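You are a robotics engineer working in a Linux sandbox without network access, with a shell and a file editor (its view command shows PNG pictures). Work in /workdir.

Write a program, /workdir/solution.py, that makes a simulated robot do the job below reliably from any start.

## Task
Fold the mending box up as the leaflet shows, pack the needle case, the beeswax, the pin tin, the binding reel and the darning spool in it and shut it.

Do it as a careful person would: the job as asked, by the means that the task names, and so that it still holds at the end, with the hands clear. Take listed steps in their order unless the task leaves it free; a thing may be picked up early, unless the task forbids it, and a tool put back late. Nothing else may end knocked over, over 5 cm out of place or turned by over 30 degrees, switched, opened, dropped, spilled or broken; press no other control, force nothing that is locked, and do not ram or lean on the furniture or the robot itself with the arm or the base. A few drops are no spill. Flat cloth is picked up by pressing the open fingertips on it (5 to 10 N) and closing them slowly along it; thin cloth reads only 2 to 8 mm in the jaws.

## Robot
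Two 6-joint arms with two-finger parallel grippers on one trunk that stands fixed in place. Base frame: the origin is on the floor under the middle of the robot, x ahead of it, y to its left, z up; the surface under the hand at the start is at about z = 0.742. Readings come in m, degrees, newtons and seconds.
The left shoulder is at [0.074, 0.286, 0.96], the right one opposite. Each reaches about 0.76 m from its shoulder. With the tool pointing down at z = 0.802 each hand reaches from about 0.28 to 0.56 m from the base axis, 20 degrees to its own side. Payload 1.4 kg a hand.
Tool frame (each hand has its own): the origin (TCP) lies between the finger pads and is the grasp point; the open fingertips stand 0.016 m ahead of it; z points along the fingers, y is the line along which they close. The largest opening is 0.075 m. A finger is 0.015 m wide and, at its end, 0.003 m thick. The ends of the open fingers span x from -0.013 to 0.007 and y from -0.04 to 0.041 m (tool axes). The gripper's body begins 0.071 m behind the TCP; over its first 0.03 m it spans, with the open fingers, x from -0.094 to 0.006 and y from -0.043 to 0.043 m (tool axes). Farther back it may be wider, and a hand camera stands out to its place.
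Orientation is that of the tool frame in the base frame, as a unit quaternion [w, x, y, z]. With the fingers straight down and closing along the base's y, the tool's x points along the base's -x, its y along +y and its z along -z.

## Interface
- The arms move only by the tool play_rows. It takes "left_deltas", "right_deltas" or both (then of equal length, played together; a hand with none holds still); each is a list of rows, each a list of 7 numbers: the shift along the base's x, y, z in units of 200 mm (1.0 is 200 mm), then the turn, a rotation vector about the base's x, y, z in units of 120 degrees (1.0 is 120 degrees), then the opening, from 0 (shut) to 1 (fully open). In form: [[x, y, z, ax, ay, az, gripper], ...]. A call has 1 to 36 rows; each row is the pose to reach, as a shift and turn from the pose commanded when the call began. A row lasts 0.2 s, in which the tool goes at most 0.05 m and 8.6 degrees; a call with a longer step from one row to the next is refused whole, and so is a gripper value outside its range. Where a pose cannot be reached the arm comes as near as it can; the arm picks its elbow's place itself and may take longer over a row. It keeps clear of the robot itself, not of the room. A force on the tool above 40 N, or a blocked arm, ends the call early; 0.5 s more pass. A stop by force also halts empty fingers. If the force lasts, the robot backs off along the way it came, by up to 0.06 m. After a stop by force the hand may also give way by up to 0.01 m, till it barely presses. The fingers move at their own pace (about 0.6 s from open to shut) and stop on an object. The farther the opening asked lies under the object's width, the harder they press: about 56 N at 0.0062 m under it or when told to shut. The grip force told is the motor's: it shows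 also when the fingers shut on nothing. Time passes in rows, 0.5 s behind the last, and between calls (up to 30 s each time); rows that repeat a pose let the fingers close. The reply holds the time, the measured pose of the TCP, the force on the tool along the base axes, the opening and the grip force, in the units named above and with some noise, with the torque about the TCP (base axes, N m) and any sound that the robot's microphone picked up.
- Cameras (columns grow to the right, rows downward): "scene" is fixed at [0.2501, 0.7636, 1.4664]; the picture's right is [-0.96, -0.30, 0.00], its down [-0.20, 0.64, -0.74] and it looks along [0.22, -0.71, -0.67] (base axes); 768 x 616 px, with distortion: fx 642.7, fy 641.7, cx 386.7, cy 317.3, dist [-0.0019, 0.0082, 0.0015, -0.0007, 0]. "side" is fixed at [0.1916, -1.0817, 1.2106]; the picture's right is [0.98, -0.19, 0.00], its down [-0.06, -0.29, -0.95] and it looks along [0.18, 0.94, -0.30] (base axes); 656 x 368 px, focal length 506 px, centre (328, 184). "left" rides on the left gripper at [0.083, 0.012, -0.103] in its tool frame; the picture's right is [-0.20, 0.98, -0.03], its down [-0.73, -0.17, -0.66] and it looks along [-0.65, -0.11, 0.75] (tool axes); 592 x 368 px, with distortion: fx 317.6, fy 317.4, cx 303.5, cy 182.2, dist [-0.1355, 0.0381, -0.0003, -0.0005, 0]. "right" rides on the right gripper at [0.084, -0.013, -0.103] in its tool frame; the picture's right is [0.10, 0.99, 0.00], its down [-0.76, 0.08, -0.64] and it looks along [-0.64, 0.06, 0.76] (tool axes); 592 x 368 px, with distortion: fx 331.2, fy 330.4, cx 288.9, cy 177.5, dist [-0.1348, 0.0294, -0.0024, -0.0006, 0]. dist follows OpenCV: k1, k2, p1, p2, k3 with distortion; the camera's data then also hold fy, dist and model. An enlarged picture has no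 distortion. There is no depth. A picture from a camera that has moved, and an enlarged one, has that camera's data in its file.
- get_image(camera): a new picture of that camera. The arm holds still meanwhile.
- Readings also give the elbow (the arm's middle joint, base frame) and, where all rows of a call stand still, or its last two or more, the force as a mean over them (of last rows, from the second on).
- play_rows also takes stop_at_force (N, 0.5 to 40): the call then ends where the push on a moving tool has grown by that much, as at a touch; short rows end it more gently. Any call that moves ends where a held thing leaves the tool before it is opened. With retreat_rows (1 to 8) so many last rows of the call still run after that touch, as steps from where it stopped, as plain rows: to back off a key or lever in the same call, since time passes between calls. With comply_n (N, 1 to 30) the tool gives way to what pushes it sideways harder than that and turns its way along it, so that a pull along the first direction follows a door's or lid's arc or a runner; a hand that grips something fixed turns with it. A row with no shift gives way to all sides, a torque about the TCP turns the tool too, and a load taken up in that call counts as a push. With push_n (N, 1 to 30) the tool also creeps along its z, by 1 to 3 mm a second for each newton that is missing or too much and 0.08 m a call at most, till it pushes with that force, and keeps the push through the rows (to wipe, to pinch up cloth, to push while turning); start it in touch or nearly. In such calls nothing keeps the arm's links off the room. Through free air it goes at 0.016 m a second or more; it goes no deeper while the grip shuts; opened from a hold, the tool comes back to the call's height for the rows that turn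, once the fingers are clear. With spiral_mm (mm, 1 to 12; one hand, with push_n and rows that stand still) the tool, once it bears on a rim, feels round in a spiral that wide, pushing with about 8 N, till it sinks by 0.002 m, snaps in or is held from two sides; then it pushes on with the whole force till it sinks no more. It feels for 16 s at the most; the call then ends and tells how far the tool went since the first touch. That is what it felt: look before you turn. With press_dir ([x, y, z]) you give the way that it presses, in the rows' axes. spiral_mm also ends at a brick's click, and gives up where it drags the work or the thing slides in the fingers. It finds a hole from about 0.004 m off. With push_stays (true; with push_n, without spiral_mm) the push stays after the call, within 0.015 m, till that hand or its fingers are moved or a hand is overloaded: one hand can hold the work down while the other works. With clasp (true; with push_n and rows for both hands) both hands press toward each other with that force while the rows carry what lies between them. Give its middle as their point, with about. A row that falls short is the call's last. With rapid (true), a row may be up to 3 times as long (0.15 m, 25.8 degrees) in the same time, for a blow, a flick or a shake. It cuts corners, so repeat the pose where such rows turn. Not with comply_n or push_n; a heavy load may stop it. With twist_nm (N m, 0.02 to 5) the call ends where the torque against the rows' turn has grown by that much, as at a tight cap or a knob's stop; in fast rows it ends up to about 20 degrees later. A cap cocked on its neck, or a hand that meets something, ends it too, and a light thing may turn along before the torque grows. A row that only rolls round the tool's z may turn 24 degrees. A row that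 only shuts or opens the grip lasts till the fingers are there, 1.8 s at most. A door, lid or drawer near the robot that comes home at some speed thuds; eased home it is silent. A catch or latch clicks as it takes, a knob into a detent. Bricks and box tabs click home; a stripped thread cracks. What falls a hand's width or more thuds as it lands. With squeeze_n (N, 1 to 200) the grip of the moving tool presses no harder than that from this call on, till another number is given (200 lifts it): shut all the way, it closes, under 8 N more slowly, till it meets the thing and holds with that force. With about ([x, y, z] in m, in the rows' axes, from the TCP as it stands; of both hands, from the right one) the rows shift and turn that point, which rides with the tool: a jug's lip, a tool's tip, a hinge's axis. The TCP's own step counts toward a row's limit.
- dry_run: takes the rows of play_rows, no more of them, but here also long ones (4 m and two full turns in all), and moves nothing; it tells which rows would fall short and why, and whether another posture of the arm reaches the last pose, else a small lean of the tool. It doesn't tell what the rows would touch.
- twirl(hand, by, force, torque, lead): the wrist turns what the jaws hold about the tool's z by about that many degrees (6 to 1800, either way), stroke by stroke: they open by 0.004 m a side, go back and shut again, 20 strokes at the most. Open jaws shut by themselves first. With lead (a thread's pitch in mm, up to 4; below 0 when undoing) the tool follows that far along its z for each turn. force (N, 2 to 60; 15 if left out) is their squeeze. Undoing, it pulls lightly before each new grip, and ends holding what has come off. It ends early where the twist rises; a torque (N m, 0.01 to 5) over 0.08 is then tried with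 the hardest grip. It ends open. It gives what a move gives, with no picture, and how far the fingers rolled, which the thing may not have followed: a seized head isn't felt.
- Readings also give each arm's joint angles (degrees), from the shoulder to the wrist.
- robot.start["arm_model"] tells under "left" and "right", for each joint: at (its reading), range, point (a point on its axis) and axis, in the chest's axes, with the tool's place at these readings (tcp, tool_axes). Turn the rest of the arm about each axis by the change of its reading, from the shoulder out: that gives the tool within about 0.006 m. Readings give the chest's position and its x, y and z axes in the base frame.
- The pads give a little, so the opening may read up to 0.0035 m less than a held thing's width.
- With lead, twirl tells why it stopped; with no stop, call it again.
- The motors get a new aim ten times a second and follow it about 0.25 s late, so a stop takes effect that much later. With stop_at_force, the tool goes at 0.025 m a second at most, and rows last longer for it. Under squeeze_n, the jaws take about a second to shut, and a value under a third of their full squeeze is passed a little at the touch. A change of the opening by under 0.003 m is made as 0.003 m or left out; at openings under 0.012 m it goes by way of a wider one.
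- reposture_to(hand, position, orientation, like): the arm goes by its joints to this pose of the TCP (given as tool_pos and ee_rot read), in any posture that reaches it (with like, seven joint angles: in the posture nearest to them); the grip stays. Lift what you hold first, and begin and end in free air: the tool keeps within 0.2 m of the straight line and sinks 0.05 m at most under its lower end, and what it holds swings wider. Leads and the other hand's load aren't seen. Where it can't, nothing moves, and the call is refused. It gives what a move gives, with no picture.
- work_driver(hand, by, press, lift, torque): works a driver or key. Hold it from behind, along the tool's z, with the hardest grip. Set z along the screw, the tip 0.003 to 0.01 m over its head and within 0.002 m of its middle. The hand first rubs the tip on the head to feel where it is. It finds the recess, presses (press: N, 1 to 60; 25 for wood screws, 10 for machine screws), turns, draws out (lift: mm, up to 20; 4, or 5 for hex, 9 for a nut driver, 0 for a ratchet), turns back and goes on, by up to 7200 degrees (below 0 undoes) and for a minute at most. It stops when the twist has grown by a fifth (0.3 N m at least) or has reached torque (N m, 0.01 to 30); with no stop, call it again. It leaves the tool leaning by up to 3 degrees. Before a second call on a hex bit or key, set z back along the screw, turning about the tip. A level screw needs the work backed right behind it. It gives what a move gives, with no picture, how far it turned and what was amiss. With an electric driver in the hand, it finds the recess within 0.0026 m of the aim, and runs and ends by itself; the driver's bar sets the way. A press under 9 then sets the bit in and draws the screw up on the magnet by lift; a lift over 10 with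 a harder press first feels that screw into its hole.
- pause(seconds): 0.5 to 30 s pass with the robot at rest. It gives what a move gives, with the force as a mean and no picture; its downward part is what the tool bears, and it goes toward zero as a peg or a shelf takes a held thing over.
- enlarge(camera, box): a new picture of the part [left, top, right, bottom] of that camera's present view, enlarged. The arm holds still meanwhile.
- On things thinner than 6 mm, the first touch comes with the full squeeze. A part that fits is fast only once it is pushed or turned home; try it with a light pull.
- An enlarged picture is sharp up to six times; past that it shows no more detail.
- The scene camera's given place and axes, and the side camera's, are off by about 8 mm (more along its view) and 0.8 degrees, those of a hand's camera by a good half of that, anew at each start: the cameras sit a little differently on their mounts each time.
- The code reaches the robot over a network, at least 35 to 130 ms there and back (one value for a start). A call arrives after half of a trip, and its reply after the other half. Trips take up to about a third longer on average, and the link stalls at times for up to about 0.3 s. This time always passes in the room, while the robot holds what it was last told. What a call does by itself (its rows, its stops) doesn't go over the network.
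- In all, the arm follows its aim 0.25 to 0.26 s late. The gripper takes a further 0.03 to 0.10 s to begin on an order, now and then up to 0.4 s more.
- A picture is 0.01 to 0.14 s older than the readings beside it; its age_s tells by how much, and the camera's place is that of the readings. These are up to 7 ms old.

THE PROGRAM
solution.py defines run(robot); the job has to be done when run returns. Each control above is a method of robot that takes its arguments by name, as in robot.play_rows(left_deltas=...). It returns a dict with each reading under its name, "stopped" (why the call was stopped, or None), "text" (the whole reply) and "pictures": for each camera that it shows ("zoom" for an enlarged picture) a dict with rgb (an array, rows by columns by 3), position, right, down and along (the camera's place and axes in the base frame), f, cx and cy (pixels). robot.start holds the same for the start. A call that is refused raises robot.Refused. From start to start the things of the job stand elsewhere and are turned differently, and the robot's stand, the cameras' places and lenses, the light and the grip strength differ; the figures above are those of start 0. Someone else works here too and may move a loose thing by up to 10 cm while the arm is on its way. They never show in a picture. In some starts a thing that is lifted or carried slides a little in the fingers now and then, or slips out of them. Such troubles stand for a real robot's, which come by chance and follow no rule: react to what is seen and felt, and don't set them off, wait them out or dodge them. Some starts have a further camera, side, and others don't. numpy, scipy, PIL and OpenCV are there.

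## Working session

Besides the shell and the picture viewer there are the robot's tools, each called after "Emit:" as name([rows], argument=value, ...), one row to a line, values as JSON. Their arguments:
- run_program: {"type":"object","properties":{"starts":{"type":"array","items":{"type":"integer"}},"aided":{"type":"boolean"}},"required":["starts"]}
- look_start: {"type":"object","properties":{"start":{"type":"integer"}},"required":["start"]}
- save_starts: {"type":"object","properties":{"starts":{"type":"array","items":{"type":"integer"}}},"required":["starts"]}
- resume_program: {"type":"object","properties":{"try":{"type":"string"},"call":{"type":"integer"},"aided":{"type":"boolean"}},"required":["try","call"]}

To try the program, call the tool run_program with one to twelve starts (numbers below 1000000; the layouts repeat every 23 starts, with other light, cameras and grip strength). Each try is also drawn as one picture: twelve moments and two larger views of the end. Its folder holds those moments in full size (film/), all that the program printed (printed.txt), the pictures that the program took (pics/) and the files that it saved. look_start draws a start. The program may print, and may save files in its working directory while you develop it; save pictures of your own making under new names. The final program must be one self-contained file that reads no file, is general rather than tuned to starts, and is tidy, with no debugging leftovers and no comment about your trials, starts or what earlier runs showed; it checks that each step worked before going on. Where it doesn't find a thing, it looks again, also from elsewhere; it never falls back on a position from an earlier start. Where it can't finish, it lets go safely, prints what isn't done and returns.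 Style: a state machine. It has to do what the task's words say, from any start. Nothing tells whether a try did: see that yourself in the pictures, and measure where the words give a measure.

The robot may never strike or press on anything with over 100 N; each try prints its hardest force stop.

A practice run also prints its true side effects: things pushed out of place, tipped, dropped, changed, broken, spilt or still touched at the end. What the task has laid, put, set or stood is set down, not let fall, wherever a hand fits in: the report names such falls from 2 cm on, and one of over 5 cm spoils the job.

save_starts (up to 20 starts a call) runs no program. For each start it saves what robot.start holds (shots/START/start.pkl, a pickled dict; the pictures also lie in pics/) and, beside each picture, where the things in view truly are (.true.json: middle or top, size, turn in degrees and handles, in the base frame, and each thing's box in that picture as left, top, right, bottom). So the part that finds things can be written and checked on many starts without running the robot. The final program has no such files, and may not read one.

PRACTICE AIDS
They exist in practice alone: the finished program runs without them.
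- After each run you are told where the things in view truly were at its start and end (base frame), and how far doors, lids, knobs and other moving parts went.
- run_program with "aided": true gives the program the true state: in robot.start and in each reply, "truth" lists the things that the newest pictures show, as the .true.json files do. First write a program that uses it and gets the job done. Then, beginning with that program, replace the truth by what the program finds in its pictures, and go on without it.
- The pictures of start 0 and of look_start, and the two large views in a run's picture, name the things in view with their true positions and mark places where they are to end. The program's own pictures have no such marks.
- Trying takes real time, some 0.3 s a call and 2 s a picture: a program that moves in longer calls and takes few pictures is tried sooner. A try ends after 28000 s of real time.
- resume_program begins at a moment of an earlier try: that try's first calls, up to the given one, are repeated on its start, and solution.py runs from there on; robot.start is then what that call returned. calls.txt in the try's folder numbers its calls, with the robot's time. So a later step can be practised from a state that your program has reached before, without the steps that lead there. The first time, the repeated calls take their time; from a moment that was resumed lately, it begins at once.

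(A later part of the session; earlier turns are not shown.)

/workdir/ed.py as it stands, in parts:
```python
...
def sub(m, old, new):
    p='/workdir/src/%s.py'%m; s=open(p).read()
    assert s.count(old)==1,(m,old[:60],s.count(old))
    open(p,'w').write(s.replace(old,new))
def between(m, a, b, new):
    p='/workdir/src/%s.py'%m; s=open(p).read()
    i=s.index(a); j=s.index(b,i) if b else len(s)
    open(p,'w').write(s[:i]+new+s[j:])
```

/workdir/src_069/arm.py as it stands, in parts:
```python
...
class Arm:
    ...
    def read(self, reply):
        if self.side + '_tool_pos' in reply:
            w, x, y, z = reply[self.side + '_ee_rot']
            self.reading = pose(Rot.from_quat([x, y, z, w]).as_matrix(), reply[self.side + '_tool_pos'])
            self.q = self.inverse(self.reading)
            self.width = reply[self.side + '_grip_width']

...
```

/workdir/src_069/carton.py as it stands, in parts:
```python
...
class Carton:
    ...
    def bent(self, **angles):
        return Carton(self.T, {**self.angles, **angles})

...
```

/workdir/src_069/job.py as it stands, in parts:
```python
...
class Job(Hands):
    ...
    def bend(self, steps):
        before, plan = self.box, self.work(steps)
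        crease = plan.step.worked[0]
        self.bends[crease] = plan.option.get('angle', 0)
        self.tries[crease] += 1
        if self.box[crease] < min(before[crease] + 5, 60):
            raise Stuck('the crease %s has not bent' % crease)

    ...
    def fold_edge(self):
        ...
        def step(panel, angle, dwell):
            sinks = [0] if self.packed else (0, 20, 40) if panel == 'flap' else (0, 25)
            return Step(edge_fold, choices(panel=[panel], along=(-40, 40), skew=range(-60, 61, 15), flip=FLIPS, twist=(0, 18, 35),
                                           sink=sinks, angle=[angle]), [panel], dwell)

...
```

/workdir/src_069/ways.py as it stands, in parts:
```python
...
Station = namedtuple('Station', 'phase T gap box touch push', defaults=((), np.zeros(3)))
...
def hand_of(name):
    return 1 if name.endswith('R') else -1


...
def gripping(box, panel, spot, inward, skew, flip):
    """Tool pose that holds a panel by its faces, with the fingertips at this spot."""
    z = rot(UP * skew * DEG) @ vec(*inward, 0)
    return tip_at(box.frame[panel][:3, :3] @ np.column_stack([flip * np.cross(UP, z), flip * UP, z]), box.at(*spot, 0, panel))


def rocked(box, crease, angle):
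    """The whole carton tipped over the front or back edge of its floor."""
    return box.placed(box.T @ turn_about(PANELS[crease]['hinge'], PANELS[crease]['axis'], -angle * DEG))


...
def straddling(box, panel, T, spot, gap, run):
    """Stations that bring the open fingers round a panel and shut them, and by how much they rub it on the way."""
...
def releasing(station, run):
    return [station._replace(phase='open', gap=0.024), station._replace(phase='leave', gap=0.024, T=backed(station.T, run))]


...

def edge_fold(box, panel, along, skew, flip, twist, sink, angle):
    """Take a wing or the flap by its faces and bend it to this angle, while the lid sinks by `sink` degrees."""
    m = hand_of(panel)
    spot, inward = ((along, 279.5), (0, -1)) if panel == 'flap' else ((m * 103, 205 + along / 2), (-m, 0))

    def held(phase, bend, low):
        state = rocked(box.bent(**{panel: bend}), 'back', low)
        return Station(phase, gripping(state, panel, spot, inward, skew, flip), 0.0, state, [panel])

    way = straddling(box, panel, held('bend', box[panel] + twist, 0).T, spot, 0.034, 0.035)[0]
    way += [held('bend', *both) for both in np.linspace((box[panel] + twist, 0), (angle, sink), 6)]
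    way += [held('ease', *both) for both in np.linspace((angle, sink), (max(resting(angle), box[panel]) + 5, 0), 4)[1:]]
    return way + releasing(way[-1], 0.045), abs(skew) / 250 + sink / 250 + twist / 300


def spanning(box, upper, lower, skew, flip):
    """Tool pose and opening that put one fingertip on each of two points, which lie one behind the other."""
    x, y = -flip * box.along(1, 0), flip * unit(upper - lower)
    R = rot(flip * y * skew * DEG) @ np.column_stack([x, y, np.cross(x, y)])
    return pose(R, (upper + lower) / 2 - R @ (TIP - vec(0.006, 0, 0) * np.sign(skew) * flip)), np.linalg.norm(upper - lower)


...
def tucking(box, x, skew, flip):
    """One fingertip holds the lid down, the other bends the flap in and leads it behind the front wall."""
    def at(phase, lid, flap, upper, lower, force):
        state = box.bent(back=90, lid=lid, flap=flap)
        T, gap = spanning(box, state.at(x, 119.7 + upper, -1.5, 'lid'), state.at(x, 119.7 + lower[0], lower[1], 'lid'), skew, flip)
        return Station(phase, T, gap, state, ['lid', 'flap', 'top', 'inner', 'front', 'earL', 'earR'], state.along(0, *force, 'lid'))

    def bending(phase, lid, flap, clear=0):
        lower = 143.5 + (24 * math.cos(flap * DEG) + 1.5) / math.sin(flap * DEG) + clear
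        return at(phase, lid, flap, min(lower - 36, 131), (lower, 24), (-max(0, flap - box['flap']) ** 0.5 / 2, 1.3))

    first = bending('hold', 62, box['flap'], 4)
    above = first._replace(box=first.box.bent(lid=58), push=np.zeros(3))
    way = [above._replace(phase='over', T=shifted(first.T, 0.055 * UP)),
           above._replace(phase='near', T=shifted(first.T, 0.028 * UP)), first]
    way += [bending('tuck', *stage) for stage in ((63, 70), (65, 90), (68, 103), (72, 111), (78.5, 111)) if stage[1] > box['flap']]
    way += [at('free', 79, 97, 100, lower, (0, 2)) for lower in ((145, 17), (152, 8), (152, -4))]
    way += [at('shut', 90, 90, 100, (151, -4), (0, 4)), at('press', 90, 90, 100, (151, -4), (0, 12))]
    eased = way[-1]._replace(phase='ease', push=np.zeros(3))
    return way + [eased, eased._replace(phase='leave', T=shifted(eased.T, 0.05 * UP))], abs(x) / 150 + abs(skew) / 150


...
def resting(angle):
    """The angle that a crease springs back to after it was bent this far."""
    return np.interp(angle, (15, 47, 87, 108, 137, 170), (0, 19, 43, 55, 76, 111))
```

```bash
cd /workdir; cat src/debug.py | cut -c1-220; cat src/e.py src/r.py src/k.py; cat build.sh final.sh; tail -22 runs/069_start288/log.txt | cut -c1-220
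```

```text
import pickle, time as _time
np.set_printoptions(linewidth=200, suppress=True, precision=2)
class Spy:
    """dev wrapper: counts calls, keeps truth"""
    def __init__(s, robot):
        s.r = robot; s.start = robot.start; s.Refused = robot.Refused; s.n = 0; s.truth = {}; s.last = None; s.clock = 0
    def __getattr__(s, name):
        def f(**kw):
            s.n += 1
            r = getattr(s.r, name)(**kw); s.last = r; s.clock = r.get('clock', s.clock)
            if name in ('play_rows', 'pause'): s.truth = {}
            elif 'truth' in r: s.truth.update({t['name'].replace('mending box ', ''): t for t in r['truth']})
            odd = [l for l in r['text'].splitlines() if not l.startswith(('left_', 'right_', 'clock', 'chest', 'taken', 'stops so far')) and 'joints allow' not in l and 'times; it' not in l]
            if odd: log('  REPLY', odd)
            return r
        return f
SPY = None
def log(*a):
    with open('log.txt', 'a') as f: print('[%d %.0fs]' % (SPY.n, SPY.clock) if SPY else '', *[round(float(x), 2) if isinstance(x, (float, np.floating)) else x for x in a], file=f)
def spy(robot):
    global SPY
    SPY = Spy(robot); return SPY
TRUE = {'left side': 'sideL', 'right side': 'sideR', 'left front ear': 'earL', 'right front ear': 'earR', 'left back ear': 'rearL', 'right back ear': 'rearR', 'front wall': 'front', 'wall top': 'top', 'inner wall': 'inne
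def true_angles(): return {TRUE[k]: t['now'] for k, t in SPY.truth.items() if k in TRUE}
def tell(*a):
    b = SPY.truth.get('mending box', {})
    log(*a, '| TRUE', b.get('centre'), b.get('yaw'), b.get('tilt'), ' '.join('%s=%g' % kv for kv in sorted(true_angles().items()) if kv[1]))
def plain(o):
    if isinstance(o, dict): return {k: plain(v) for k, v in o.items()}
    if isinstance(o, (list, tuple)): return (list if isinstance(o, list) else tuple)(plain(v) for v in o)
    if isinstance(o, Arm): return {'__arm': o.side}
    if type(o).__name__ in ('Carton', 'View', 'Shot', 'Item', 'Ground'): return {'__c': type(o).__name__, 'd': plain({k: v for k, v in o.__dict__.items() if k not in ('colour', 'pale', 'dark', 'grain')})}
    return o
def unplain(o, arms):
    if isinstance(o, dict):
        if '__arm' in o: return arms[o['__arm']]
        if '__c' in o:
            c = globals()[o['__c']]; x = c.__new__(c); x.__dict__.update(unplain(o['d'], arms))
            return Item(x.name, x.T, x.scale, getattr(x, 'tipped', 0)) if c is Item else x
        return {k: unplain(v, arms) for k, v in o.items()}
    if isinstance(o, (list, tuple)): return type(o)(unplain(v, arms) for v in o)
    return o
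def save(b, name):
    d = plain({k: v for k, v in b.__dict__.items() if k != 'robot'})
    pickle.dump((d, {a.side: a.__dict__ for a in b.arms}, SPY.n), open('ck_%s.pkl' % name, 'wb')); log('SAVED', name)
def load(path, cls, robot=None):
    d, ad, n = pickle.load(open(path, 'rb')); arms = {}
    for k, v in ad.items(): arms[k] = Arm.__new__(Arm); arms[k].__dict__.update({'push': np.zeros(3), **v})
    b = cls.__new__(cls); b.__dict__.update(unplain(d, arms))
    b.tries = Counter(b.tries); b.slack = False; b.rival = None
    if robot: b.robot = spy(robot); SPY.n = n
    return b
def local(b, P): return apply(inv(b.box.T), P) / MM

MEND = False
def true_pose(t): return pose(rot(UP * t['yaw'] * DEG), t['centre'])
def true_box(b):
    if 'mending box' not in SPY.truth or not hasattr(b, 'off'): return None
    T = b.off @ true_pose(SPY.truth['mending box']); T[2, 3] = b.box.T[2, 3]
    return Carton(T, {**b.box.angles, **true_angles()})
def jpeg(shots):
    out = plain(shots)
    for s in out: s['d']['rgb'] = cv2.imencode('.webp', s['d']['rgb'], [cv2.IMWRITE_WEBP_QUALITY, 101])[1]
    return out
def check_box(b, r, shots, guess, worked, unsure):
    t = true_box(b); e = ''
    if t: e = 'ERR %.1fmm %.1f ' % tuple(np.divide(apart(t.T, r.box.T), (MM, DEG))) + ' '.join('%s%+.0f' % (k, r.box[k] - v) for k, v in true_angles().items() if abs(r.box[k] - v) > 4) + ' tilt' * (SPY.truth['mending box
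    log('  ' + (worked if isinstance(worked, str) else 'survey (%.3f %.3f %.0f) ' % (*r.box.T[:2, 3], heading(r.box.T) / DEG) + ' '.join('%s=%.0f' % (k, r.box[k]) for k in worked)), '%d %.2f' % share(r.found), *unsure, e
    pickle.dump(dict(plain(dict(true=t, known=list(true_angles()), guess=guess, worked=worked, got=r.box)), shots=jpeg(shots)), open('look_%04d.pkl' % SPY.n, 'wb'))
def mend_box(b):
    t = true_box(b)
    if t and MEND and (apart(t.T, b.box.T)[0] > .006 or any(abs(b.box[k] - v) > 9 for k, v in true_angles().items() if k not in ('top', 'inner'))): log('MENDED'); b.box = t
def check_item(b, name, item, shots):
    t = SPY.truth.get(name)
    if hasattr(b, 'off'):
        e = (item.T[:3, 3] + UP * item.size[2] / 2 - apply(b.off, t['centre'])) / MM if t and item else np.zeros(3)
        if not item or np.abs(e).max() > 5 or item.tipped:
            log('  item', name, item and item.note, e); pickle.dump(dict(plain(dict(true=t, box=b.box, table=b.table)), shots=jpeg(shots)), open('item_%04d.pkl' % SPY.n, 'wb'))
    return item
def show_ground(b, shots):
    s = b.fixed_shot(min(b.fixed)); g = b.ground
    if 'mending box' in SPY.truth: b.off = b.box.T @ inv(true_pose(SPY.truth['mending box']))
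    im = sample(s.rgb, s.project(np.dstack([CELLS, 0 * CELLS[..., 0] + b.table]))) // 2
    im[g.edge < 0, 2] += 100; im[g.board < 0, 1] += 100; im[g.tall < 0, 0] += 120; cv2.imwrite('ground.png', im[::-1, ::-1, ::-1])
    pickle.dump(dict(plain(dict(box=b.box, items=b.items, truth=SPY.truth)), shots=jpeg(shots + [s])), open('ground.pkl', 'wb')); log('items', len(b.items))
def trace(b, arm, s):
    if not hasattr(b, 'off'): return
    b.robot.get_image(camera=min(b.fixed))
    log('    .', s.phase, 'err', (arm.tip - apply(arm.aim, TIP)) @ b.box.T[:3, :3] / MM, 'F %.1f w %.1f' % (np.linalg.norm(arm.push), arm.width / MM), *[('pin', np.round((o.tip - apply(o.aim, TIP)) @ b.box.T[:3, :3] / MM
        ' '.join('%s=%.0f/%.0f' % (k, v, s.box[k]) for k, v in sorted(true_angles().items()) if abs(v - b.box[k]) > 4 or abs(v - s.box[k]) > 4))
def final(b):
    b.robot.get_image(camera='scene'); tell('END')

def take_over(path, robot):
    b = load(path, Job, robot)
    r = b.robot.pause(seconds=0.5)
    for arm in b.arms:
        arm.read(r); arm.restart(); arm.gap = arm.width if arm.width > MM else 0.0
    for c in ('scene', 'side', 'left', 'right'):
        if c in b.fixed or c in ('left', 'right'): b.robot.get_image(camera=c)
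    tell('now'); b.adopt(true_box(b))
    return b
def run(robot):
    b = take_over('/workdir/runs/061_start272/ck_shut_lid.pkl', robot)
    b.robot.pause(seconds=7)
    b.move(b.right, shifted(b.right.T, b.box.along(0, 0.015)), backed(shifted(b.right.T, b.box.along(0, 0.015)), 0.05), speed=0.06)
    b.move(b.left, shifted(b.left.T, 0.05 * UP), speed=0.04)
    b.box = Carton(b.box.T, {**b.box.angles, 'back': 88, 'lid': 93, 'flap': 86, 'wingL': 88, 'wingR': 88})
    b.worked = ('back', 'lid', 'flap'); b.tries['shut the lid'] = 1
    b.survey('back', 'lid', 'flap')
    tell('after', {k: round(v, 1) for k, v in b.box.angles.items()}); save(b, 'sprung')
    b.work([carry_step(['sideL'], [b.place(vec(0.345, 0.204, -158))], [10])])
    tell('leaned in', b.tight_sides()); save(b, 'leaned')
    try: Job.shut(b)
    except Stuck as e: log('STUCK', e); b.upset = True; b.setbacks = 1
    save(b, 'caught')
    b.run()

def run(robot):
    load(CK, Job, robot).run()
CK='/workdir/runs/067_start283/ck_stuck210.pkl'
_states=Job.states
Job.states=lambda self:_states(self)[:3]
#!/bin/bash
# dev build; extra modules (e.g. r) are appended
cd /workdir/src; cat $(for m in base carton vision track things arm bench watch ways plan hands job debug "$@"; do echo $m.py; done) > ../solution.py; python3 -m py_compile ../solution.py
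#!/bin/bash
# tidy build
cd /workdir/src; cat $(for m in base carton vision track things arm bench watch ways plan hands job; do echo $m.py; done) | grep -v '#D$' > ../solution.py; cd ..; python3 -m py_compile solution.py && python3 lint.py
[933 1607s]     . raise err [0.88 1.2  3.51] F 0.5 w 0.0 inner=94/98 lid=8/20
[935 1609s]     . raise err [1.27 1.43 2.23] F 0.9 w 0.0 inner=94/98 lid=12/28
[937 1611s]     . lower err [ 0.42 -0.84  3.07] F 2.5 w 0.0 back=91/85 inner=93/98 lid=22/32
[939 1613s]     . lower err [ 0.47 -6.92  6.09] F 3.9 w 0.0 back=91/90 inner=93/98 lid=35/34
[941 1614s]     . lower err [ 0.62 -4.1   6.13] F 3.6 w 0.0 back=91/90 inner=93/98 lid=39/42
[943 1615s]     . lower err [ 0.61 -5.38  4.65] F 4.0 w 0.0 back=91/90 inner=93/98 lid=49/50
[945 1616s]     . lower err [ 0.62 -5.11  4.34] F 4.0 w 0.0 back=91/90 inner=93/98 lid=56/58
[949 1619s]   lowered 304 0.97 ERR 1.3mm 0.5 top-4 inner+4
[949 1619s] == tucking right x=0 skew=-15 flip=-1 0.82
[953 1628s]   glance 271 0.86 ERR 0.6mm 0.5 
[966 1643s]     . tuck err [-2.31 -0.89 -0.04] F 2.5 w 43.0 flap=67/70 inner=93/98 lid=64/63
[972 1648s]     . tuck err [-2.39 -1.29 -0.16] F 3.4 w 43.2 flap=82/90 inner=93/98 lid=68/65
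[974 1649s]     . tuck err [-2.22 -0.67  0.45] F 3.8 w 43.2 flap=94/103 inner=93/98 lid=74/68
[980 1654s]     . tuck err [-1.87 -3.56 -0.65] F 4.1 w 43.2 back=86/90 flap=94/111 inner=93/98 lid=80/72
[986 1658s]     . tuck err [-0.99 -2.7  -1.77] F 4.1 w 43.2 flap=96/111 inner=93/98 lid=86/78
[988 1660s]     . free err [-2.19 -2.83 -4.24] F 2.0 w 49.5 flap=90/97 inner=93/98 lid=86/79
[990 1662s]     . free err [-2.65 -1.82 -4.34] F 2.0 w 52.4 flap=90/97 inner=93/98 lid=86/79
[992 1663s]     . free err [-2.45 -2.57 -3.71] F 2.0 w 52.4 flap=90/97 inner=93/98 lid=86/79
[994 1665s]     . shut err [-1.47 -2.94 -1.23] F 4.0 w 52.4 flap=85/90 inner=93/98 lid=95/90
[996 1666s]     . press err [-3.37 -3.74 -1.67] F 12.0 w 52.7 flap=84/90 inner=93/98 lid=95/90
[1003 1689s]   survey (0.348 0.118 -10) back=92 lid=93 flap=85 320 0.73 ERR 0.8mm 0.3 back+4
[1004 1689s] END | TRUE [0.342, 0.118, 0.733] -10.0 0 back=87.2 rearL=89.5 sideL=89.6 wingL=88
```

```bash
cd /workdir; for d in runs/0{57,61,62,67,69}_start*; do [ -f $d/log.txt ] || continue; python3 - $d <<'EOF'
import sys,re
L=open(sys.argv[1]+'/log.txt').read().splitlines()
idx=[i for i,l in enumerate(L) if '== tucking' in l]
for i in idx:
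    out=[]
    for l in L[i+1:i+22]:
        m=re.search(r'\. (tuck|free|shut|press) err \[(.*?)\] F \S+ w \S+(.*)',l)
        if m:
            d=dict(re.findall(r'(\w+)=(-?\d+)/',m[3]))
            out.append(m[1][0]+':%s,%s,%s'%(d.get('back','-'),d.get('lid','-'),d.get('flap','-')))
        if '==' in l: break
    print(sys.argv[1][5:],' '.join(L[i].split()[4:8]),' '.join(out))
EOF
done
```

```text
057_start228 left x=0 skew=0 flip=-1 t:-,63,67 t:-,68,85 t:85,75,95 t:85,78,100 t:86,84,106 f:86,84,90 f:86,84,90 f:86,84,90 s:-,93,86 p:-,95,85
057_start229 left x=-25 skew=0 flip=-1 t:-,64,69 t:-,69,87 t:85,75,91 t:85,79,101 t:86,85,107 f:86,84,90 f:86,84,90 f:86,84,90 s:-,94,85 p:-,94,85
057_start232 left x=0 skew=-30 flip=-1 t:-,64,68 t:-,71,75 t:-,75,85 t:-,80,96 t:-,87,98 f:-,87,90 f:-,87,90 f:-,87,90 s:-,95,84 p:-,95,84
057_start233 right x=0 skew=-30 flip=1 t:-,64,70 t:-,66,86 t:-,72,95 t:-,76,106 t:-,83,110 f:86,86,90 f:86,86,90 f:86,86,90 s:-,94,85 p:-,94,85
057_start234 left x=-25 skew=0 flip=-1 t:-,63,68 t:-,66,87 t:-,72,95 t:86,78,103 t:-,84,112 f:86,82,90 f:86,83,90 f:86,83,90 s:-,94,86 p:-,94,85
057_start235 left x=0 skew=-15 flip=-1 t:-,64,64 t:-,70,79 t:85,75,86 t:85,79,98 t:86,85,105 f:86,84,90 f:86,84,90 f:86,84,90 s:-,95,85 p:-,95,85
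057_start237 left x=0 skew=0 flip=-1 t:-,64,68 t:-,67,85 t:85,75,92 t:85,79,100 t:86,84,106 f:86,84,90 f:86,84,90 f:86,84,90 s:-,94,85 p:-,94,85
057_start239 right x=0 skew=-15 flip=-1 t:-,64,67 t:-,66,85 t:-,71,92 t:-,77,98 t:-,84,103 f:-,84,90 f:-,84,90 f:-,84,90 s:-,94,85 p:-,94,85
057_start247 right x=0 skew=-30 flip=1 t:-,65,71 t:-,69,83 t:85,76,92 t:85,79,103 t:86,85,106 f:-,86,90 f:86,86,90 f:86,86,90 s:-,95,85 p:-,95,85
057_start250 left x=0 skew=0 flip=-1 t:-,-,70 t:-,67,83 t:85,75,89 t:85,79,101 t:86,84,103 f:86,84,90 f:86,84,90 f:86,84,90 s:-,95,85 p:-,95,85
061_start256 left x=0 skew=0 flip=-1 t:-,65,66 t:86,71,78 t:85,76,92 t:85,79,101 t:86,85,103 f:86,84,90 f:86,84,90 f:86,84,90 s:87,95,85 p:87,95,84
061_start257 left x=0 skew=0 flip=-1 t:-,65,68 t:84,73,80 t:85,75,91 t:85,79,93 t:86,84,95 f:86,85,90 f:86,85,90 f:86,85,90 s:-,94,85 p:-,95,84
061_start272 left x=0 skew=-15 flip=-1 t:-,65,66 t:-,68,81 t:85,76,86 t:85,78,97 t:86,84,98 f:86,83,90 f:86,83,90 f:86,83,90 s:-,94,85 p:-,94,85
067_start276 left x=0 skew=-15 flip=-1 t:-,-,66 t:-,67,81 t:85,75,86 t:85,78,96 t:86,84,100 f:86,82,90 f:86,83,90 f:86,83,90 s:-,94,86 p:-,95,85
067_start277 right x=0 skew=-15 flip=-1 t:-,-,67 t:-,65,84 t:-,69,93 t:-,74,102 t:-,82,104 f:86,81,90 f:86,82,90 f:86,82,90 s:-,93,86 p:-,94,86
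067_start278 left x=0 skew=-15 flip=-1 t:-,65,66 t:85,73,76 t:85,76,88 t:85,80,91 t:86,86,92 f:86,85,90 f:86,85,90 f:86,85,90 s:-,95,85 p:-,95,85
067_start279 left x=0 skew=-15 flip=-1 t:-,64,66 t:-,69,78 t:85,75,88 t:85,78,98 t:86,84,101 f:86,83,90 f:86,83,90 f:86,83,90 s:-,94,85 p:-,94,85
067_start280 left x=0 skew=0 flip=-1 t:-,63,68 t:-,68,82 t:85,75,88 t:85,78,96 t:86,84,99 f:86,84,90 f:86,84,90 f:86,84,90 s:-,93,86 p:-,95,84
067_start281 left x=0 skew=0 flip=-1 t:-,65,69 t:-,68,82 t:85,76,92 t:86,80,104 t:86,86,108 f:86,85,90 f:86,85,90 f:86,85,90 s:-,95,85 p:-,95,85
067_start282 left x=0 skew=-15 flip=-1 t:-,63,68 t:-,68,81 t:85,75,89 t:85,79,101 t:86,84,106 f:86,84,90 f:86,84,90 f:86,84,90 s:-,94,85 p:-,95,85
067_start285 left x=0 skew=-15 flip=-1 t:-,64,65 t:-,69,82 t:85,75,85 t:85,79,100 t:86,84,102 f:86,83,90 f:86,83,90 f:86,83,90 s:-,94,86 p:-,94,86
067_start286 left x=0 skew=-15 flip=-1 t:-,63,66 t:-,66,84 t:-,73,92 t:85,78,102 t:86,84,105 f:86,83,90 f:86,83,90 f:86,83,90 s:-,94,86 p:-,94,85
067_start287 left x=0 skew=0 flip=-1 t:-,64,68 t:84,72,77 t:85,75,89 t:85,78,100 t:-,84,103 f:86,83,90 f:86,83,90 f:86,83,90 s:-,94,86 p:-,94,85
069_start288 right x=0 skew=-15 flip=-1 t:-,64,67 t:-,68,82 t:-,74,94 t:86,80,94 t:-,86,96 f:-,86,90 f:-,86,90 f:-,86,90 s:-,95,85 p:-,95,84
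069_start289 right x=0 skew=-30 flip=1 t:-,63,71 t:-,65,87 t:-,70,95 t:-,76,104 t:-,84,108 f:-,84,92 f:-,85,91 f:-,85,91 s:-,94,86 p:-,94,85
069_start290 left x=0 skew=0 flip=-1 t:-,64,66 t:-,68,82 t:85,76,92 t:85,79,101 t:86,85,105 f:86,84,90 f:86,84,90 f:86,84,90 s:87,95,85 p:87,95,85
069_start291 left x=0 skew=-15 flip=-1 t:-,64,66 t:-,68,83 t:-,72,92 t:85,78,97 t:86,84,105 f:86,83,90 f:86,83,90 f:86,83,90 s:-,94,85 p:-,94,85
069_start292 left x=0 skew=0 flip=-1 t:-,-,66 t:-,67,82 t:-,74,97 t:85,79,101 t:86,85,109 f:86,83,90 f:86,83,90 f:86,83,90 s:-,93,86 p:-,95,85
069_start293 left x=0 skew=-15 flip=-1 t:-,64,68 t:-,68,84 t:85,76,87 t:85,80,96 t:86,85,107 f:86,84,90 f:86,84,90 f:86,84,90 s:-,94,85 p:-,94,85
069_start294 left x=0 skew=-15 flip=-1 t:-,66,65 t:84,72,75 t:85,76,87 t:85,79,94 t:86,85,99 f:86,85,90 f:86,85,90 f:86,85,90 s:-,95,84 p:-,95,84
069_start295 left x=0 skew=-15 flip=-1 t:-,64,66 t:-,68,81 t:85,76,90 t:85,80,98 t:-,85,104 f:-,85,90 f:-,85,90 f:-,85,90 s:-,94,85 p:-,95,85
069_start297 left x=0 skew=0 flip=-1 t:-,64,67 t:84,72,78 t:85,75,90 t:85,79,96 t:-,84,98 f:86,83,90 f:86,83,90 f:86,83,90 s:-,94,86 p:-,94,85
069_start298 left x=0 skew=0 flip=-1 t:-,66,70 t:84,72,78 t:85,76,87 t:85,79,95 t:86,85,96 f:86,84,90 f:86,84,90 f:86,84,90 s:87,95,85 p:87,95,85
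```

```bash
cd /workdir; cat ed.py py.sh dryall.sh; cat dev.py | head -40; cp solution.py solution_070.py; cat src/watch.py
```

```text
"""tiny patch helpers"""
def sub(m, old, new):
    p='/workdir/src/%s.py'%m; s=open(p).read()
    assert s.count(old)==1,(m,old[:60],s.count(old))
    open(p,'w').write(s.replace(old,new))
def between(m, a, b, new):
    p='/workdir/src/%s.py'%m; s=open(p).read()
    i=s.index(a); j=s.index(b,i) if b else len(s)
    open(p,'w').write(s[:i]+new+s[j:])
#!/bin/bash
cd /workdir; cat > /workdir/_t.py; python3 /workdir/_t.py "$@"
#!/bin/bash
cd /workdir; rm -f /tmp/dry_*.txt; echo ${@:-$(seq 0 22)} | tr ' ' '\n' | xargs -P2 -I{} sh -c 'python3 dry.py {} > /tmp/dry_{}.txt 2>&1'
cat /tmp/dry_*.txt | grep -v "^The box\|^Not done" | cut -c1-150
import pickle,sys,glob,time,os
MODS='base carton vision track things arm bench watch ways plan hands job debug'.split()
for m in MODS: exec(compile(open(f'/workdir/src/{m}.py').read(),f'/workdir/src/{m}.py','exec'))
np.set_printoptions(linewidth=200,suppress=True,precision=3)


# ---------------------------------------------------------------------------------------------
# Looking: calibration on the flat blank, then keeping track of the carton and the items
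# ---------------------------------------------------------------------------------------------


class Watcher(Bench):
    def all_balls(self):
        return np.vstack([arm.balls(arm.q, arm.width) for arm in self.arms])

    def hand_shot(self, arm):
        pic = self.robot.get_image(camera=arm.side)['pictures'][arm.side]
        return Shot(pic, arm.camera(arm.q), self.all_balls(), (0.25 * DEG, MM), self.white.get(arm.side))

    def fixed_shot(self, camera, points=None):
        """A fixed camera's picture, enlarged round the points if there are any."""
        view = self.fixed[camera]
        if points is None:
            pic = self.robot.get_image(camera=camera)['pictures'][camera]
        else:
            U, size = np.nan_to_num(view.project(points)), vec(view.w, view.h)
            half = size * np.clip(((np.ptp(U, axis=0) + 30) / size).max(), 0.2, 0.95) / 2
            middle = np.clip((U.max(0) + U.min(0)) / 2, half, size - half)
            pic = self.robot.enlarge(camera=camera, box=[int(v) for v in (*(middle - half), *(middle + half))])['pictures']['zoom']
        return Shot(pic, view.T, self.all_balls(), (0.05 * DEG, MM), self.white.get(camera))

    def register(self, camera):
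        """Find a fixed camera's true pose from the flat blank. Tells whether it sees enough of it."""
        for points in (None, self.box.outline()):
            shot = self.fixed_shot(camera, points)
            shot.slack = np.repeat((0.8 * DEG, 20 * MM), 3)
            if points is None:
                shot.T = shot.swing_onto(self.box, 3)
            _, (self.fixed[camera].T,), found, _ = fit(self.box, [shot])
        count, part = share(found)
        log('register', camera, count, part)  #D
        if count > 100 and part > 0.7:
            self.white[camera] = shot.card_colour(self.box)
        return camera in self.white

    def find_blank(self):
        """Find the flat blank, and with it the table's height and the fixed cameras' true poses."""
        for _ in PARKING:
            self.park(*self.arms)
            for camera in sorted(self.fixed):
                shot = self.fixed_shot(camera)
                shot.slack = np.repeat((0.8 * DEG, 8 * MM), 3)
                box, _, found, _ = fit(search_blank(shot, self.table), [shot], place=(0, 0, 0.1, 0.03, 0.03, 0.008), radii=(8, 6, 4, 3, 2))
                count, part = share(found)
                log('blank', camera, count, part)  #D
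                if count > 120 and part > 0.7:
                    self.box, self.table = box, box.T[2, 3] - THICK / 2
                    self.fixed = {name: view for name, view in self.fixed.items() if self.register(name)}
                    return
            for arm in self.arms:
                arm.parking.append(arm.parking.pop(0))
        raise Stuck('the flat box is nowhere to be seen')

    def refind_blank(self):
        """Follow the flat blank with a fixed camera; returns how far it has moved."""
        before = self.box
        shot = self.fixed_shot(min(self.fixed), before.outline())
        box, _, found, _ = fit(before, [shot], place=(0, 0, 0.1, 0.03, 0.03, 0), radii=(14, 8, 5, 3, 2))
        if share(found)[1] < 0.8:
            shot = self.fixed_shot(min(self.fixed))
            box, _, found, _ = fit(search_blank(shot, before.T[2, 3]), [shot], place=(0, 0, 0.1, 0.03, 0.03, 0))
        if share(found)[0] < 60 or share(found)[1] < 0.65:
            return None
        self.box = box
        return np.linalg.norm(box.outline() - before.outline(), axis=1).max()

    def telling_postures(self, arm, count):
        """Postures whose pictures of the blank together tell most about the arm's errors."""
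        lens, nudges, offers = Shot(self.lenses[arm.side]), np.diag(ERROR_SPREAD) * 0.01, []
        lens.dark[:] = 0
        back = inv(self.box.T)
        tries = self.random.uniform(vec(-35, 0, 40, -15, 50, -110), vec(85, 80, 140, 82, 130, 110), (60000, 6)) * DEG
        others = self.other(arm).balls(self.other(arm).goal, OPEN)
        for q, T in zip(tries, arm.chain(tries)[0]):
            x, y, z = apply(back, T[:3, 3])
            short = np.linalg.norm((T[:3, 3] - arm.base)[:2]) - np.linalg.norm((self.box.T[:3, 3] - arm.base)[:2])
            if not 0.075 < z < 0.2 or T[2, 2] > -0.6 or math.hypot(x, y) > 0.27 or short > 0.09:
                continue
            lens.balls = arm.balls(q, OPEN)
            index, flat, U, n, _ = lens.edges(self.box, arm.camera(q))
            if len(U) < 130 or min(self.room(arm, lens.balls), ball_gap(lens.balls, others)) < 0.03:
                continue
            P, tip = self.box.carry(index, flat), apply(arm.true_chain(q)[0], TIP)
            J = np.nan_to_num([((lens.project(P, arm.camera(q, arm.errors + d)) - U) * n).sum(1) * 100 for d in nudges])
            K = np.array([apply(arm.true_chain(q, arm.errors + d)[0], TIP) - tip for d in nudges])
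            offers.append((q, J @ J.T / 30, K @ K.T))
            if len(offers) == 120:
                break
        if len(offers) < count:
            raise Stuck('the %s camera gets no good view of the box' % arm.side)
        known, weight, chosen = np.eye(len(nudges)), sum(o[2] for o in offers), []
        for _ in range(count):
            q, gain, _ = offers.pop(int(np.argmin([np.trace(np.linalg.solve(known + o[1], weight)) for o in offers])))
            known = known + gain
            chosen.append(q)
        return sorted(chosen, key=lambda q: q[5])

    def sight(self, arm, q):
        """Go to a posture and find the blank's edges in the hand camera's picture."""
        self.travel(arm, q, OPEN)
        shot = self.hand_shot(arm)
        shot.slack = np.repeat((3 * DEG, 15 * MM), 3)
        shot.T = shot.swing_onto(self.box, 8)
        found, = fit(self.box, [shot], radii=(12, 8, 5, 3, 2)).found
        count, part = share([found])
        if count > 60 and part > 0.75:
            return arm.q.copy(), shot, self.box, {key: value[found['good']][::2] for key, value in found.items()}

    def calibrate(self, arm):
        """Find the errors of an arm's readings and of its camera's mount, with the blank as the target. Gives the shots."""
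        def misses(x, sightings):
            return [shot.misses(box, arm.camera(q, ERROR_USUAL + x * ERROR_SPREAD), found) for q, shot, box, found in sightings]

        def solve(sightings):
            x = least_squares(lambda x: np.r_[np.concatenate(misses(x, sightings)) / 3, x], np.zeros(len(ERROR_USUAL))).x
            return x, np.array([np.sqrt((r ** 2).mean()) for r in misses(x, sightings)])

        sightings = []
        for count in (11, 8, 8):
            for q in self.telling_postures(arm, count):
                seen = self.sight(arm, q)
                if seen is None or solve(sightings + [seen])[1].max() > 1.5:
                    self.refind_blank()
                    seen = self.sight(arm, q)
                if seen:
                    x, rms = solve(sightings + [seen])
                    if rms.max() < 2:
                        sightings.append(seen)
                        arm.errors = ERROR_USUAL + x * ERROR_SPREAD
            self.park(arm)
            if (self.refind_blank() or 0) > 2 * MM:
                sightings, arm.errors = [], ERROR_USUAL.copy()
            if len(sightings) >= 9:
                log('cal', arm.side, len(sightings), rms, arm.errors[:8] / DEG, arm.errors[8:11] / MM, arm.errors[11:14] / DEG, arm.errors[14:17] / MM)  #D
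                self.white[arm.side] = np.median([shot.card_colour(box) for _, shot, box, _ in sightings], 0)
                for q, shot, box, _ in sightings:
                    shot.T, shot.white = arm.camera(q), shot.card_colour(box)
                return [shot for _, shot, _, _ in sightings]
        raise Stuck('the %s arm could not be calibrated' % arm.side)

    def view_from(self, point, distance, bearing=None):
        """A list with a hand camera's shot of the point, or an empty one where neither hand can see it."""
        for arm in sorted(self.arms,
                          key=lambda arm: np.linalg.norm(arm.base - point - (0 if bearing is None else 0.2 * level_axes(bearing)[0]))):
            self.park(self.other(arm))
            q = self.vantage(arm, point, distance, bearing)
            if q is not None:
                self.travel(arm, q, OPEN)
                return [self.hand_shot(arm)]
        return []

    def views_of(self, points, margin):
        around = points[:, None] + margin * np.vstack([np.eye(3), -np.eye(3)[:2]])
        return [self.fixed_shot(camera, around.reshape(-1, 3)) for camera in self.fixed]

    def map_ground(self, shots):
        self.ground = Ground(self.box, shots)
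        self.spot_items(KINDS, shots)
        self.ground.mark_board(self.items.values())

    def level(self, point):
        """The height of whatever an item at this point would stand on; None where there can be none."""
        if self.contains(point):
            return self.table + THICK
        if lookup(self.ground.hull, point) > 0 and min(np.linalg.norm((point - arm.base)[:2]) for arm in self.arms) < 0.75:
            return self.table + BOARD * (lookup(self.ground.taken, point) < 0.008)

    def spot_items(self, names, shots, tips=()):
        """Look for these items in the shots, lying as before or tipped by `tips`; returns the names of those that are not there."""
        missing = []
        for name in names:
            known = [self.items[name]] if name in self.items else self.items.values()
            near = np.mean([item.T[:3, 3] for item in known], 0) if known else None
            item = find_item(name, shots, self.table, self.level, near, [self.items[name].tipped if name in self.items else 0, *tips])
            item = check_item(self, name, item, shots)  #D
            if item:
                self.items[name] = item
            else:
                missing.append(name)
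        self.mind()
        return missing

    def seek_items(self, names):
        """Look for these items, on any face, from one place after another; returns the names of those that stay unseen."""
        self.park(*self.arms)
        last = np.array([item.T[:3, 3] for name, item in self.items.items() if name in names or len(self.items) < len(KINDS)]
                        or [vec(0.45, 0, self.table)])
        names = self.spot_items(names, self.views_of(last, 0.11), TIPS)
        for point, distance, bearing in ((None, 0.22, None), (None, 0.3, math.pi), (self.box.at(0, 0), 0.28, None),
                                         (vec(0.4, 0, self.table), 0.4, None)):
            for name in list(names)[:None if point is None else 1]:
                if name in names:
                    there = self.items[name].T[:3, 3] if name in self.items else last.mean(0)
                    names = self.spot_items(names, self.view_from(there if point is None else point, distance, bearing), TIPS)
        for x, y in itertools.product((0.3, 0.5), (0.1, -0.15, 0.35)):
            if names:
                self.park(*self.arms)
                names = self.spot_items(names, self.views_of(vec(x, y, self.table)[None], 0.15), TIPS)
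        return names

    def survey(self, *worked):
        """Find the carton with the arms out of the way, looking from more sides while it or a crease just worked is in doubt."""
        self.park(*self.arms)
        guess, extra = self.box, []
        shots = self.views_of(guess.outline(), 0.04)
        for bearing, reach, turn in ((None, 0.14, 40), (-2.0, 0.14, 40), (2.0, 0.2, 180), (math.pi, 0, 0), (None, 0, 0)):
            result = find_carton(guess, shots + extra, 0.032, 12, worked)
            if share(result.found)[1] < 0.7 and reach:
                wide = self.views_of(guess.outline(), reach) + extra
                moved = search_place(guess, wide, reach, turn)
                if (np.dot(apart(moved.T, result.box.T), (1, 0.1)) > 0.01
                        and credit(moved, wide).sum() > credit(guess.placed(result.box.T), wide).sum()):
                    guess, shots = moved, self.views_of(moved.outline(), 0.04)
                    result = find_carton(guess, shots + extra, 0.012, 4, worked)
            count, part = share(result.found)
            unsure = [name for name in result.box.loose if in_doubt(result, shots + extra, name, name in worked)]
            check_box(self, result, shots + extra, guess, worked, unsure)  #D
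            if count > 120 and part > 0.7 and result.doubt['floor'] < 1.5 and not unsure or len(extra) == 4:
                break
            self.rival = result.box
            extra += self.view_from(result.box.outline()[EDGE_OF == NAMES.index(unsure[0])].mean(0) if unsure
                                    else result.box.at(0, 40), 0.28, bearing)
        if count < 80 or part < 0.5:
            raise Stuck('the box is not to be made out')
        self.adopt(result.box)
        mend_box(self)  #D

    def glance(self, *arms):
        """Make sure, with the hands at the work, that the carton has stayed where it was."""
        shots = self.views_of(self.box.outline(), 0.02) + [self.hand_shot(arm) for arm in arms]
        result = fit(self.box, shots, (0, 0, 0.02, 0.003, 0.003, 0), dict.fromkeys(NAMES[1:], 0.5), (6, 4, 3, 2))
        count, part = share(result.found)
        check_box(self, result, shots, self.box, 'glance', [])  #D
        if count > 50 and part > 0.55:
            self.adopt(result.box)
        elif sum(len(f['good']) for f in result.found) > 100 and part < 0.45:
            raise Stuck('the box has been moved')
```

```bash
cd /workdir; sed -n 130,295p src/arm.py; cat dry.py
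```

```text
    def camera(self, q, errors=None):
        e = self.errors if errors is None else errors
        return self.true_chain(q, e)[0] @ self.mount @ pose(rot(e[11:14]), e[14:17])

    @property
    def T(self):
        return self.true_chain(self.q)[0]

    @property
    def aim(self):
        return self.true_chain(self.goal)[0]

    @property
    def tip(self):
        return apply(self.T, TIP)

    def lean(self, q, push):
        """How far each joint must be sent beyond q for the fingertips to push with this force."""
        T, points, axes = self.chain(q)
        tip = T[..., :3, :3] @ TIP + T[..., :3, 3]
        return (np.cross(axes, tip[..., None, :] - points) * push[..., None, :]).sum(-1) / STIFFNESS

    def hand_shape(self):
        """Balls that cover the shut hand: x, y, z and radius in the tool frame, and which way each goes as it opens."""
        balls = []
        for back, radius, across in ((2, 2, (4, 0, -5)), (8, 2.5, (4, -3, -10)), (16, 3, (3, -6, -15)), (25, 4, (2, -9, -20)),
                                     (36, 6, (0, -13, -26)), (49, 9, (-3, -18, -33)), (63, 12, (-6, -25, -44)),
                                     (79, 14, (-8, -32, -56, -80))):
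            balls += [(x, m * radius, 16 - back, radius, m) for x in across for m in (1, -1)]
        balls += [(x, y, -82, 13, 0) for x in (-6, -31, -57, -82) for y in (-31, 0, 31)]
        balls += [(-44, 0, z, 31, 0) for z in (-112, -140, -168)] + [(-80, 0, -103, 14, 0)]
        lens = self.mount[:3, 3] / MM - 12 * self.mount[:3, 2]
        balls += [(*(lens + t * (vec(-16, 0, -122) - lens)), 18 if t == 0 else 8, 0) for t in np.arange(0, 1, 0.17)]
        return np.array(balls) * (MM, MM, MM, MM, 0.5)

    def hand_balls(self, T, gap):
        local = self.shape[:, :3] + np.multiply.outer(gap, self.shape[:, 4:] * (0, 1, 0))
        P = local @ np.swapaxes(T[..., :3, :3], -1, -2) + T[..., None, :3, 3]
        return np.concatenate([P, 0 * P[..., :1] + self.shape[:, 3:4]], -1)

    def link_balls(self, q):
        _, p, axes = self.true_chain(q)
        p, axes = np.moveaxis(p, -2, 0), np.moveaxis(axes, -2, 0)
        bulge = 0.05 * np.cross(p[3] - p[2], axes[2]) / self.lengths[2]
        links = [(p[j] + t * (p[j + 1] - p[j]), 0.048) for j in (1, 2) for t in np.linspace(0, 1, 6)]
        links += [(p[2] + t * (p[3] - p[2]) + (1 - t) * bulge, 0.04) for t in (0.25, 0.5)]
        links += [(p[4] + 0.06 * self.mirror * axes[4], 0.038), ((p[3] + p[4]) / 2 + 0.02 * self.mirror * axes[4], 0.04)]
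        return np.stack([np.concatenate([P, 0 * P[..., :1] + radius], -1) for P, radius in links], -2)

    def balls(self, q, gap):
        """Balls that cover the whole arm in the base frame, the upper arm's first."""
        return np.concatenate([self.link_balls(q), self.hand_balls(self.true_chain(q)[0], gap)], -2)


class Rig:
    """Moves one or both arms along paths of joint readings."""

    def __init__(self, robot):
        self.robot = robot
        self.left, self.right = self.arms = [Arm(side, robot.start) for side in ('left', 'right')]
        self.clicks = 0
        self.slack = False  # whether the last call ended with the arms' push taken off
        self.source = None  # while an item is held: the arm, and the way by which it was picked up

    def other(self, arm):
        return self.right if arm is self.left else self.left

    def take(self, reply):
        for arm in self.arms:
            arm.read(reply)
        self.clicks += sum(line.count('click') for line in reply['text'].splitlines() if 'heard' in line)
        return reply

    def play(self, tracks, speed=0.15, spin=35, **options):
        """tracks: for each arm equally many (joint readings, opening, push); speed in m/s, spin in degrees/s."""
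        keys = {arm: np.array([np.r_[key] for key in [(arm.goal, arm.gap, arm.push)] + track]) for arm, track in tracks.items()}
        spans = []
        for arm, K in keys.items():
            P = [arm.chain(k[:6])[0] for k in K]
            halfway = [arm.chain(k[:6])[0] for k in (K[1:] + K[:-1]) / 2]
            steps = 2.1 * np.array([np.maximum(apart(a, m), apart(m, b)) for a, m, b in zip(P, halfway, P[1:])])
            change = np.abs(np.diff(K, axis=0))
            spans += [steps[:, 0] / speed, steps[:, 1] / DEG / spin, change[:, :6].max(1) / DEG / 45,
                      change[:, 6] / min(0.1, 2 * speed), change[:, 7:].max(1) / 12]
        clock = np.r_[0, np.cumsum(np.max(spans, 0) + 1e-6)]
        times = np.linspace(0, clock[-1], int(clock[-1] / 0.2) + 2)[1:]
        for part in np.array_split(times, (len(times) + 33) // 34):
            self.send({arm: np.array([np.interp(part, clock, k) for k in K.T]).T for arm, K in keys.items()}, options)

    def send(self, steps, options, tries=3):
        """Play the steps. Card that parts from a finger ends the call and slackens both arms, which is no reason not to go on."""
        count = len(next(iter(steps.values())))
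        if self.slack:
            steps = {arm: steps.get(arm, np.r_[arm.goal, arm.gap, arm.push][None]) for arm in self.arms}
            steps = {arm: np.pad(S, ((0, count + 2 - len(S)), (0, 0)), 'edge') for arm, S in steps.items()}
        sent, self.slack = {arm: self.rows(arm, S) for arm, S in steps.items()}, False
        deltas = {arm.side + '_deltas': [row for row, _ in rows] for arm, rows in sent.items()}
        reply = self.take(self.robot.play_rows(**deltas, **options))
        short = dict(re.findall(r'(left|right) hand out of reach\D*(\d+)', reply['text']))
        parted = re.search(r'row (\d+).*held thing', reply['stopped'] or '')
        if parted and not self.source:
            self.slack, done = True, int(parted[1])
            for arm in self.arms:
                arm.command = arm.reading.copy()
            if tries > 1:
                self.send({arm: S[min(done, count - 1):count] for arm, S in steps.items()}, options, tries - (done >= count))
        elif reply['stopped']:
            for arm in self.arms:
                arm.restart()
            raise Stuck('the move was cut short: %s' % reply['stopped'])
        elif short:
            last = min(map(int, short.values())) - 1
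            for arm, S in steps.items():
                arm.command, arm.goal, arm.gap, arm.push = sent[arm][last][1], S[last, :6], S[last, 6], S[last, 7:]
                if arm.side in short:
                    arm.restart()
            raise Stuck('the %s hand fell short' % min(short))

    @staticmethod
    def rows(arm, steps):
        """Rows for play_rows and their poses, leading each joint by the angle that friction and the push hold it back."""
        rows, first = [], arm.command
        for step in steps:
            arm.slip = np.clip(arm.slip + (step[:6] - arm.goal) / (0.2 * DEG), -1, 1)
            arm.goal, arm.gap, arm.push = step[:6], step[6], step[7:]
            lean = arm.lean(arm.goal, arm.push)
            T = shifted(arm.chain(arm.goal + arm.slip * FRICTION + lean / max(1, np.abs(lean / MOST_LEAN).max()))[0], arm.bias)
            far, turn = apart(arm.command, T)
            arm.command = T = blend(arm.command, T, 1 / max(1, far / 0.049, turn / DEG / 8.5))
            row = np.r_[(T[:3, 3] - first[:3, 3]) / 0.2, rotvec(T[:3, :3] @ first[:3, :3].T) / DEG / 120, np.clip(arm.gap / OPEN, 0, 1)]
            rows.append((row.tolist(), T))
        return rows

    def trace(self, paths):
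        """Joint tracks for straight moves through (tool pose, opening, push) stations."""
        paths = {arm: [(arm.aim, arm.gap, arm.push)] + list(path) for arm, path in paths.items()}
        tracks = {arm: [(arm.goal,)] for arm in paths}
        for i in range(1, len(next(iter(paths.values())))):
            far, turn = np.max([apart(path[i - 1][0], path[i][0]) for path in paths.values()], 0)
            count = int(max(far / 0.012, turn / DEG / 5)) + 1
            for arm, path in paths.items():
                (A, a, f), (B, b, g) = path[i - 1], path[i]
                for t in np.arange(1, count + 1) / count:
                    q = arm.reach(blend(A, B, t))
                    if arm.spare(q) < 0:
                        raise Stuck('the %s hand cannot reach' % arm.side)
                    tracks[arm].append((q, a + t * (b - a), f + t * (g - f)))
        return {arm: track[1:] for arm, track in tracks.items()}

    def follow(self, paths, speed=0.1, **options):
        self.play(self.trace(paths), speed, **options)

    def move(self, arm, *poses, gap=None, push=np.zeros(3), speed=0.1, **options):
        self.follow({arm: [(T, arm.gap if gap is None else gap, push) for T in poses or [arm.aim]]}, speed, **options)

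    def settle(self, *arms, within=0.7 * MM, free=None):
        """Nudge the hands until they stand where they were sent. `free` gives the directions in which a hand in touch can move."""
        axes = {arm: np.array((free or {}).get(arm, np.eye(3))) for arm in arms}
        for gain in (0.8, 0.7, 0.6, 0.6):
            off = {arm: axes[arm] @ (apply(arm.aim, TIP) - arm.tip) @ axes[arm] for arm in arms}
            off = {arm: d for arm, d in off.items() if np.linalg.norm(d) > within}
            if not off:
                return
            for arm, d in off.items():
                arm.bias = np.clip(arm.bias + gain * d, -0.015, 0.015)
            self.play({arm: [(arm.goal, arm.gap, arm.push)] for arm in off})
from dev import *
import dev,tempfile
exec(open('/workdir/mock.py').read(),dev.__dict__)
class Dry(Job):
    def prepare(s):
        import json
        sh=Shot(s.robot.start['pictures']['scene'],balls=s.all_balls()); tr=json.load(open('/workdir/shots/%d/pics/000_scene.true.json'%s.n)); 
        T={}
        for f in glob.glob('/workdir/shots/%d/pics/*.true.json'%s.n):
            j=json.load(open(f)); T.update({t['name']:t for t in (j if isinstance(j,list) else next(v for v in j.values() if isinstance(v,list)))})
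        s.box=Carton(true_pose(T['mending box'])); s.table=s.box.T[2,3]-THICK/2
        sh.slack=np.repeat((.8*DEG,.02),3); sh.T=sh.swing_onto(s.box,3); sh.T=fit(s.box,[sh]).poses[0]; sh.white=sh.card_colour(s.box)
        s.ground=Ground(s.box,[sh]); s.items={k:Item(k,pose(true_pose(T[k])[:3,:3],(*T[k]['centre'][:2],s.table+BOARD))) for k in KINDS}
        s.ground.mark_board(s.items.values()); s.mind(); s.park(*s.arms); s.ready=True
    def glance(s,*a): pass
    def perform(s,plan): s.last=plan; super().perform(plan)
    def survey(s,*w):
        s.park(*s.arms); p=getattr(s,'last',None); s.last=None
        if not p or not w: return
        f=p.step.script
        if f is ear_fold: s.box=s.box.bent(**{w[0]:89})
        if f is side_fold: s.box=s.box.bent(**{w[0]:43 if p.option['angle']<100 else 86})
        if f is rocking: s.box=s.box.bent(**{w[0]:27 if w[0]=='front' else 37 if p.option['angle']>85 else 31})
        if f is edge_fold: s.box=s.box.bent(**{w[0]:50 if p.option['angle']<120 else 88})
        if f is carrying and w: s.box=s.box.bent(**{w[0]:87})
        if f is seating: s.clicks=2
        if f is rolling: s.clicks=2*(s.n%2); s.box=s.box.bent(top=81,inner=98)
    def seek_items(s,n): s.park(*s.arms); return []
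    def spot_items(s,n,sh,t=()): return []
    def views_of(s,*a): return []
_save=dev.save
def sv(b,n):
    l=b.__dict__.pop('last',None); _save(b,n); b.last=None
dev.save=sv; dev.check_box=lambda *a:None
dev.find_carton=lambda b,*a:Fit(b,[],[dict(good=np.zeros(1),index=np.zeros(1))],{})
for n in map(int,sys.argv[1:] if __name__=="__main__" else []):
    os.makedirs('/tmp/dry/%d'%n,exist_ok=True); os.chdir('/tmp/dry/%d'%n); os.system('rm -f log.txt')
    m=dev.Mock(pickle.load(open('/workdir/shots/%d/start.pkl'%n,'rb'))); m.Refused=KeyboardInterrupt
    b=Dry(spy(m)); b.n=n; m.adopt(b); t=time.time(); b.run()
    L=open('log.txt').read(); print('#',n,'cpu %.0f sim %.0f'%(time.time()-t,m.state['clock']),'moves',L.count('] place'),'min merit',sorted(float(l.split()[-1]) for l in L.splitlines() if '==' in l)[:3],flush=True)
```

```bash
cd /workdir; python3 - <<'EOF'
from ed import *
sub('ways','((63, 70), (65, 90), (68, 103), (72, 111), (78.5, 111))','((63, 70), (65, 92), (68, 107), (72, 118), (78.5, 116))')
between('ways','def edge_fold','def spanning','''def edge_fold(box, panel, along, skew, flip, twist, sink, angle):
    """Take a wing or the flap by its faces and bend it to this angle, while the lid sinks by `sink` degrees.

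    A steep lid sinks beforehand, or the carton would slide away from under the bend.
    """
    m = hand_of(panel)
    spot, inward = ((along, 279.5), (0, -1)) if panel == 'flap' else ((m * 103, 205 + along / 2), (-m, 0))

    def held(phase, bend, low):
        state = rocked(box.bent(**{panel: bend}), 'back', low)
        return Station(phase, gripping(state, panel, spot, inward, skew, flip), 0.0, state, [panel])

    start, rest, early = box[panel] + twist, max(resting(angle), box[panel]) + 5, np.clip(box['back'] + box['lid'] - 55, 0, sink)
    way = straddling(box, panel, held('bend', start, 0).T, spot, 0.034, 0.035)[0]
    way += [held('bend', *both) for both in np.linspace((start, early), (angle, sink), 6)]
    way += [held('ease', *both) for both in np.linspace((angle, sink), (rest, 0), 4)[1:]]
    return way + releasing(way[-1], 0.045), abs(skew) / 250 + sink / 250 + twist / 300


''')
sub('job',"sinks = [0] if self.packed else (0, 20, 40) if panel == 'flap' else (0, 25)","sinks = [22 * (panel == 'flap')] if self.packed else (0, 20, 40) if panel == 'flap' else (0, 25)")
EOF
./build.sh; free -g; nproc
```

```text
               total        used        free      shared  buff/cache   available
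Mem:               3           0           3           0           0           3
Swap:              0           0           0
2
```

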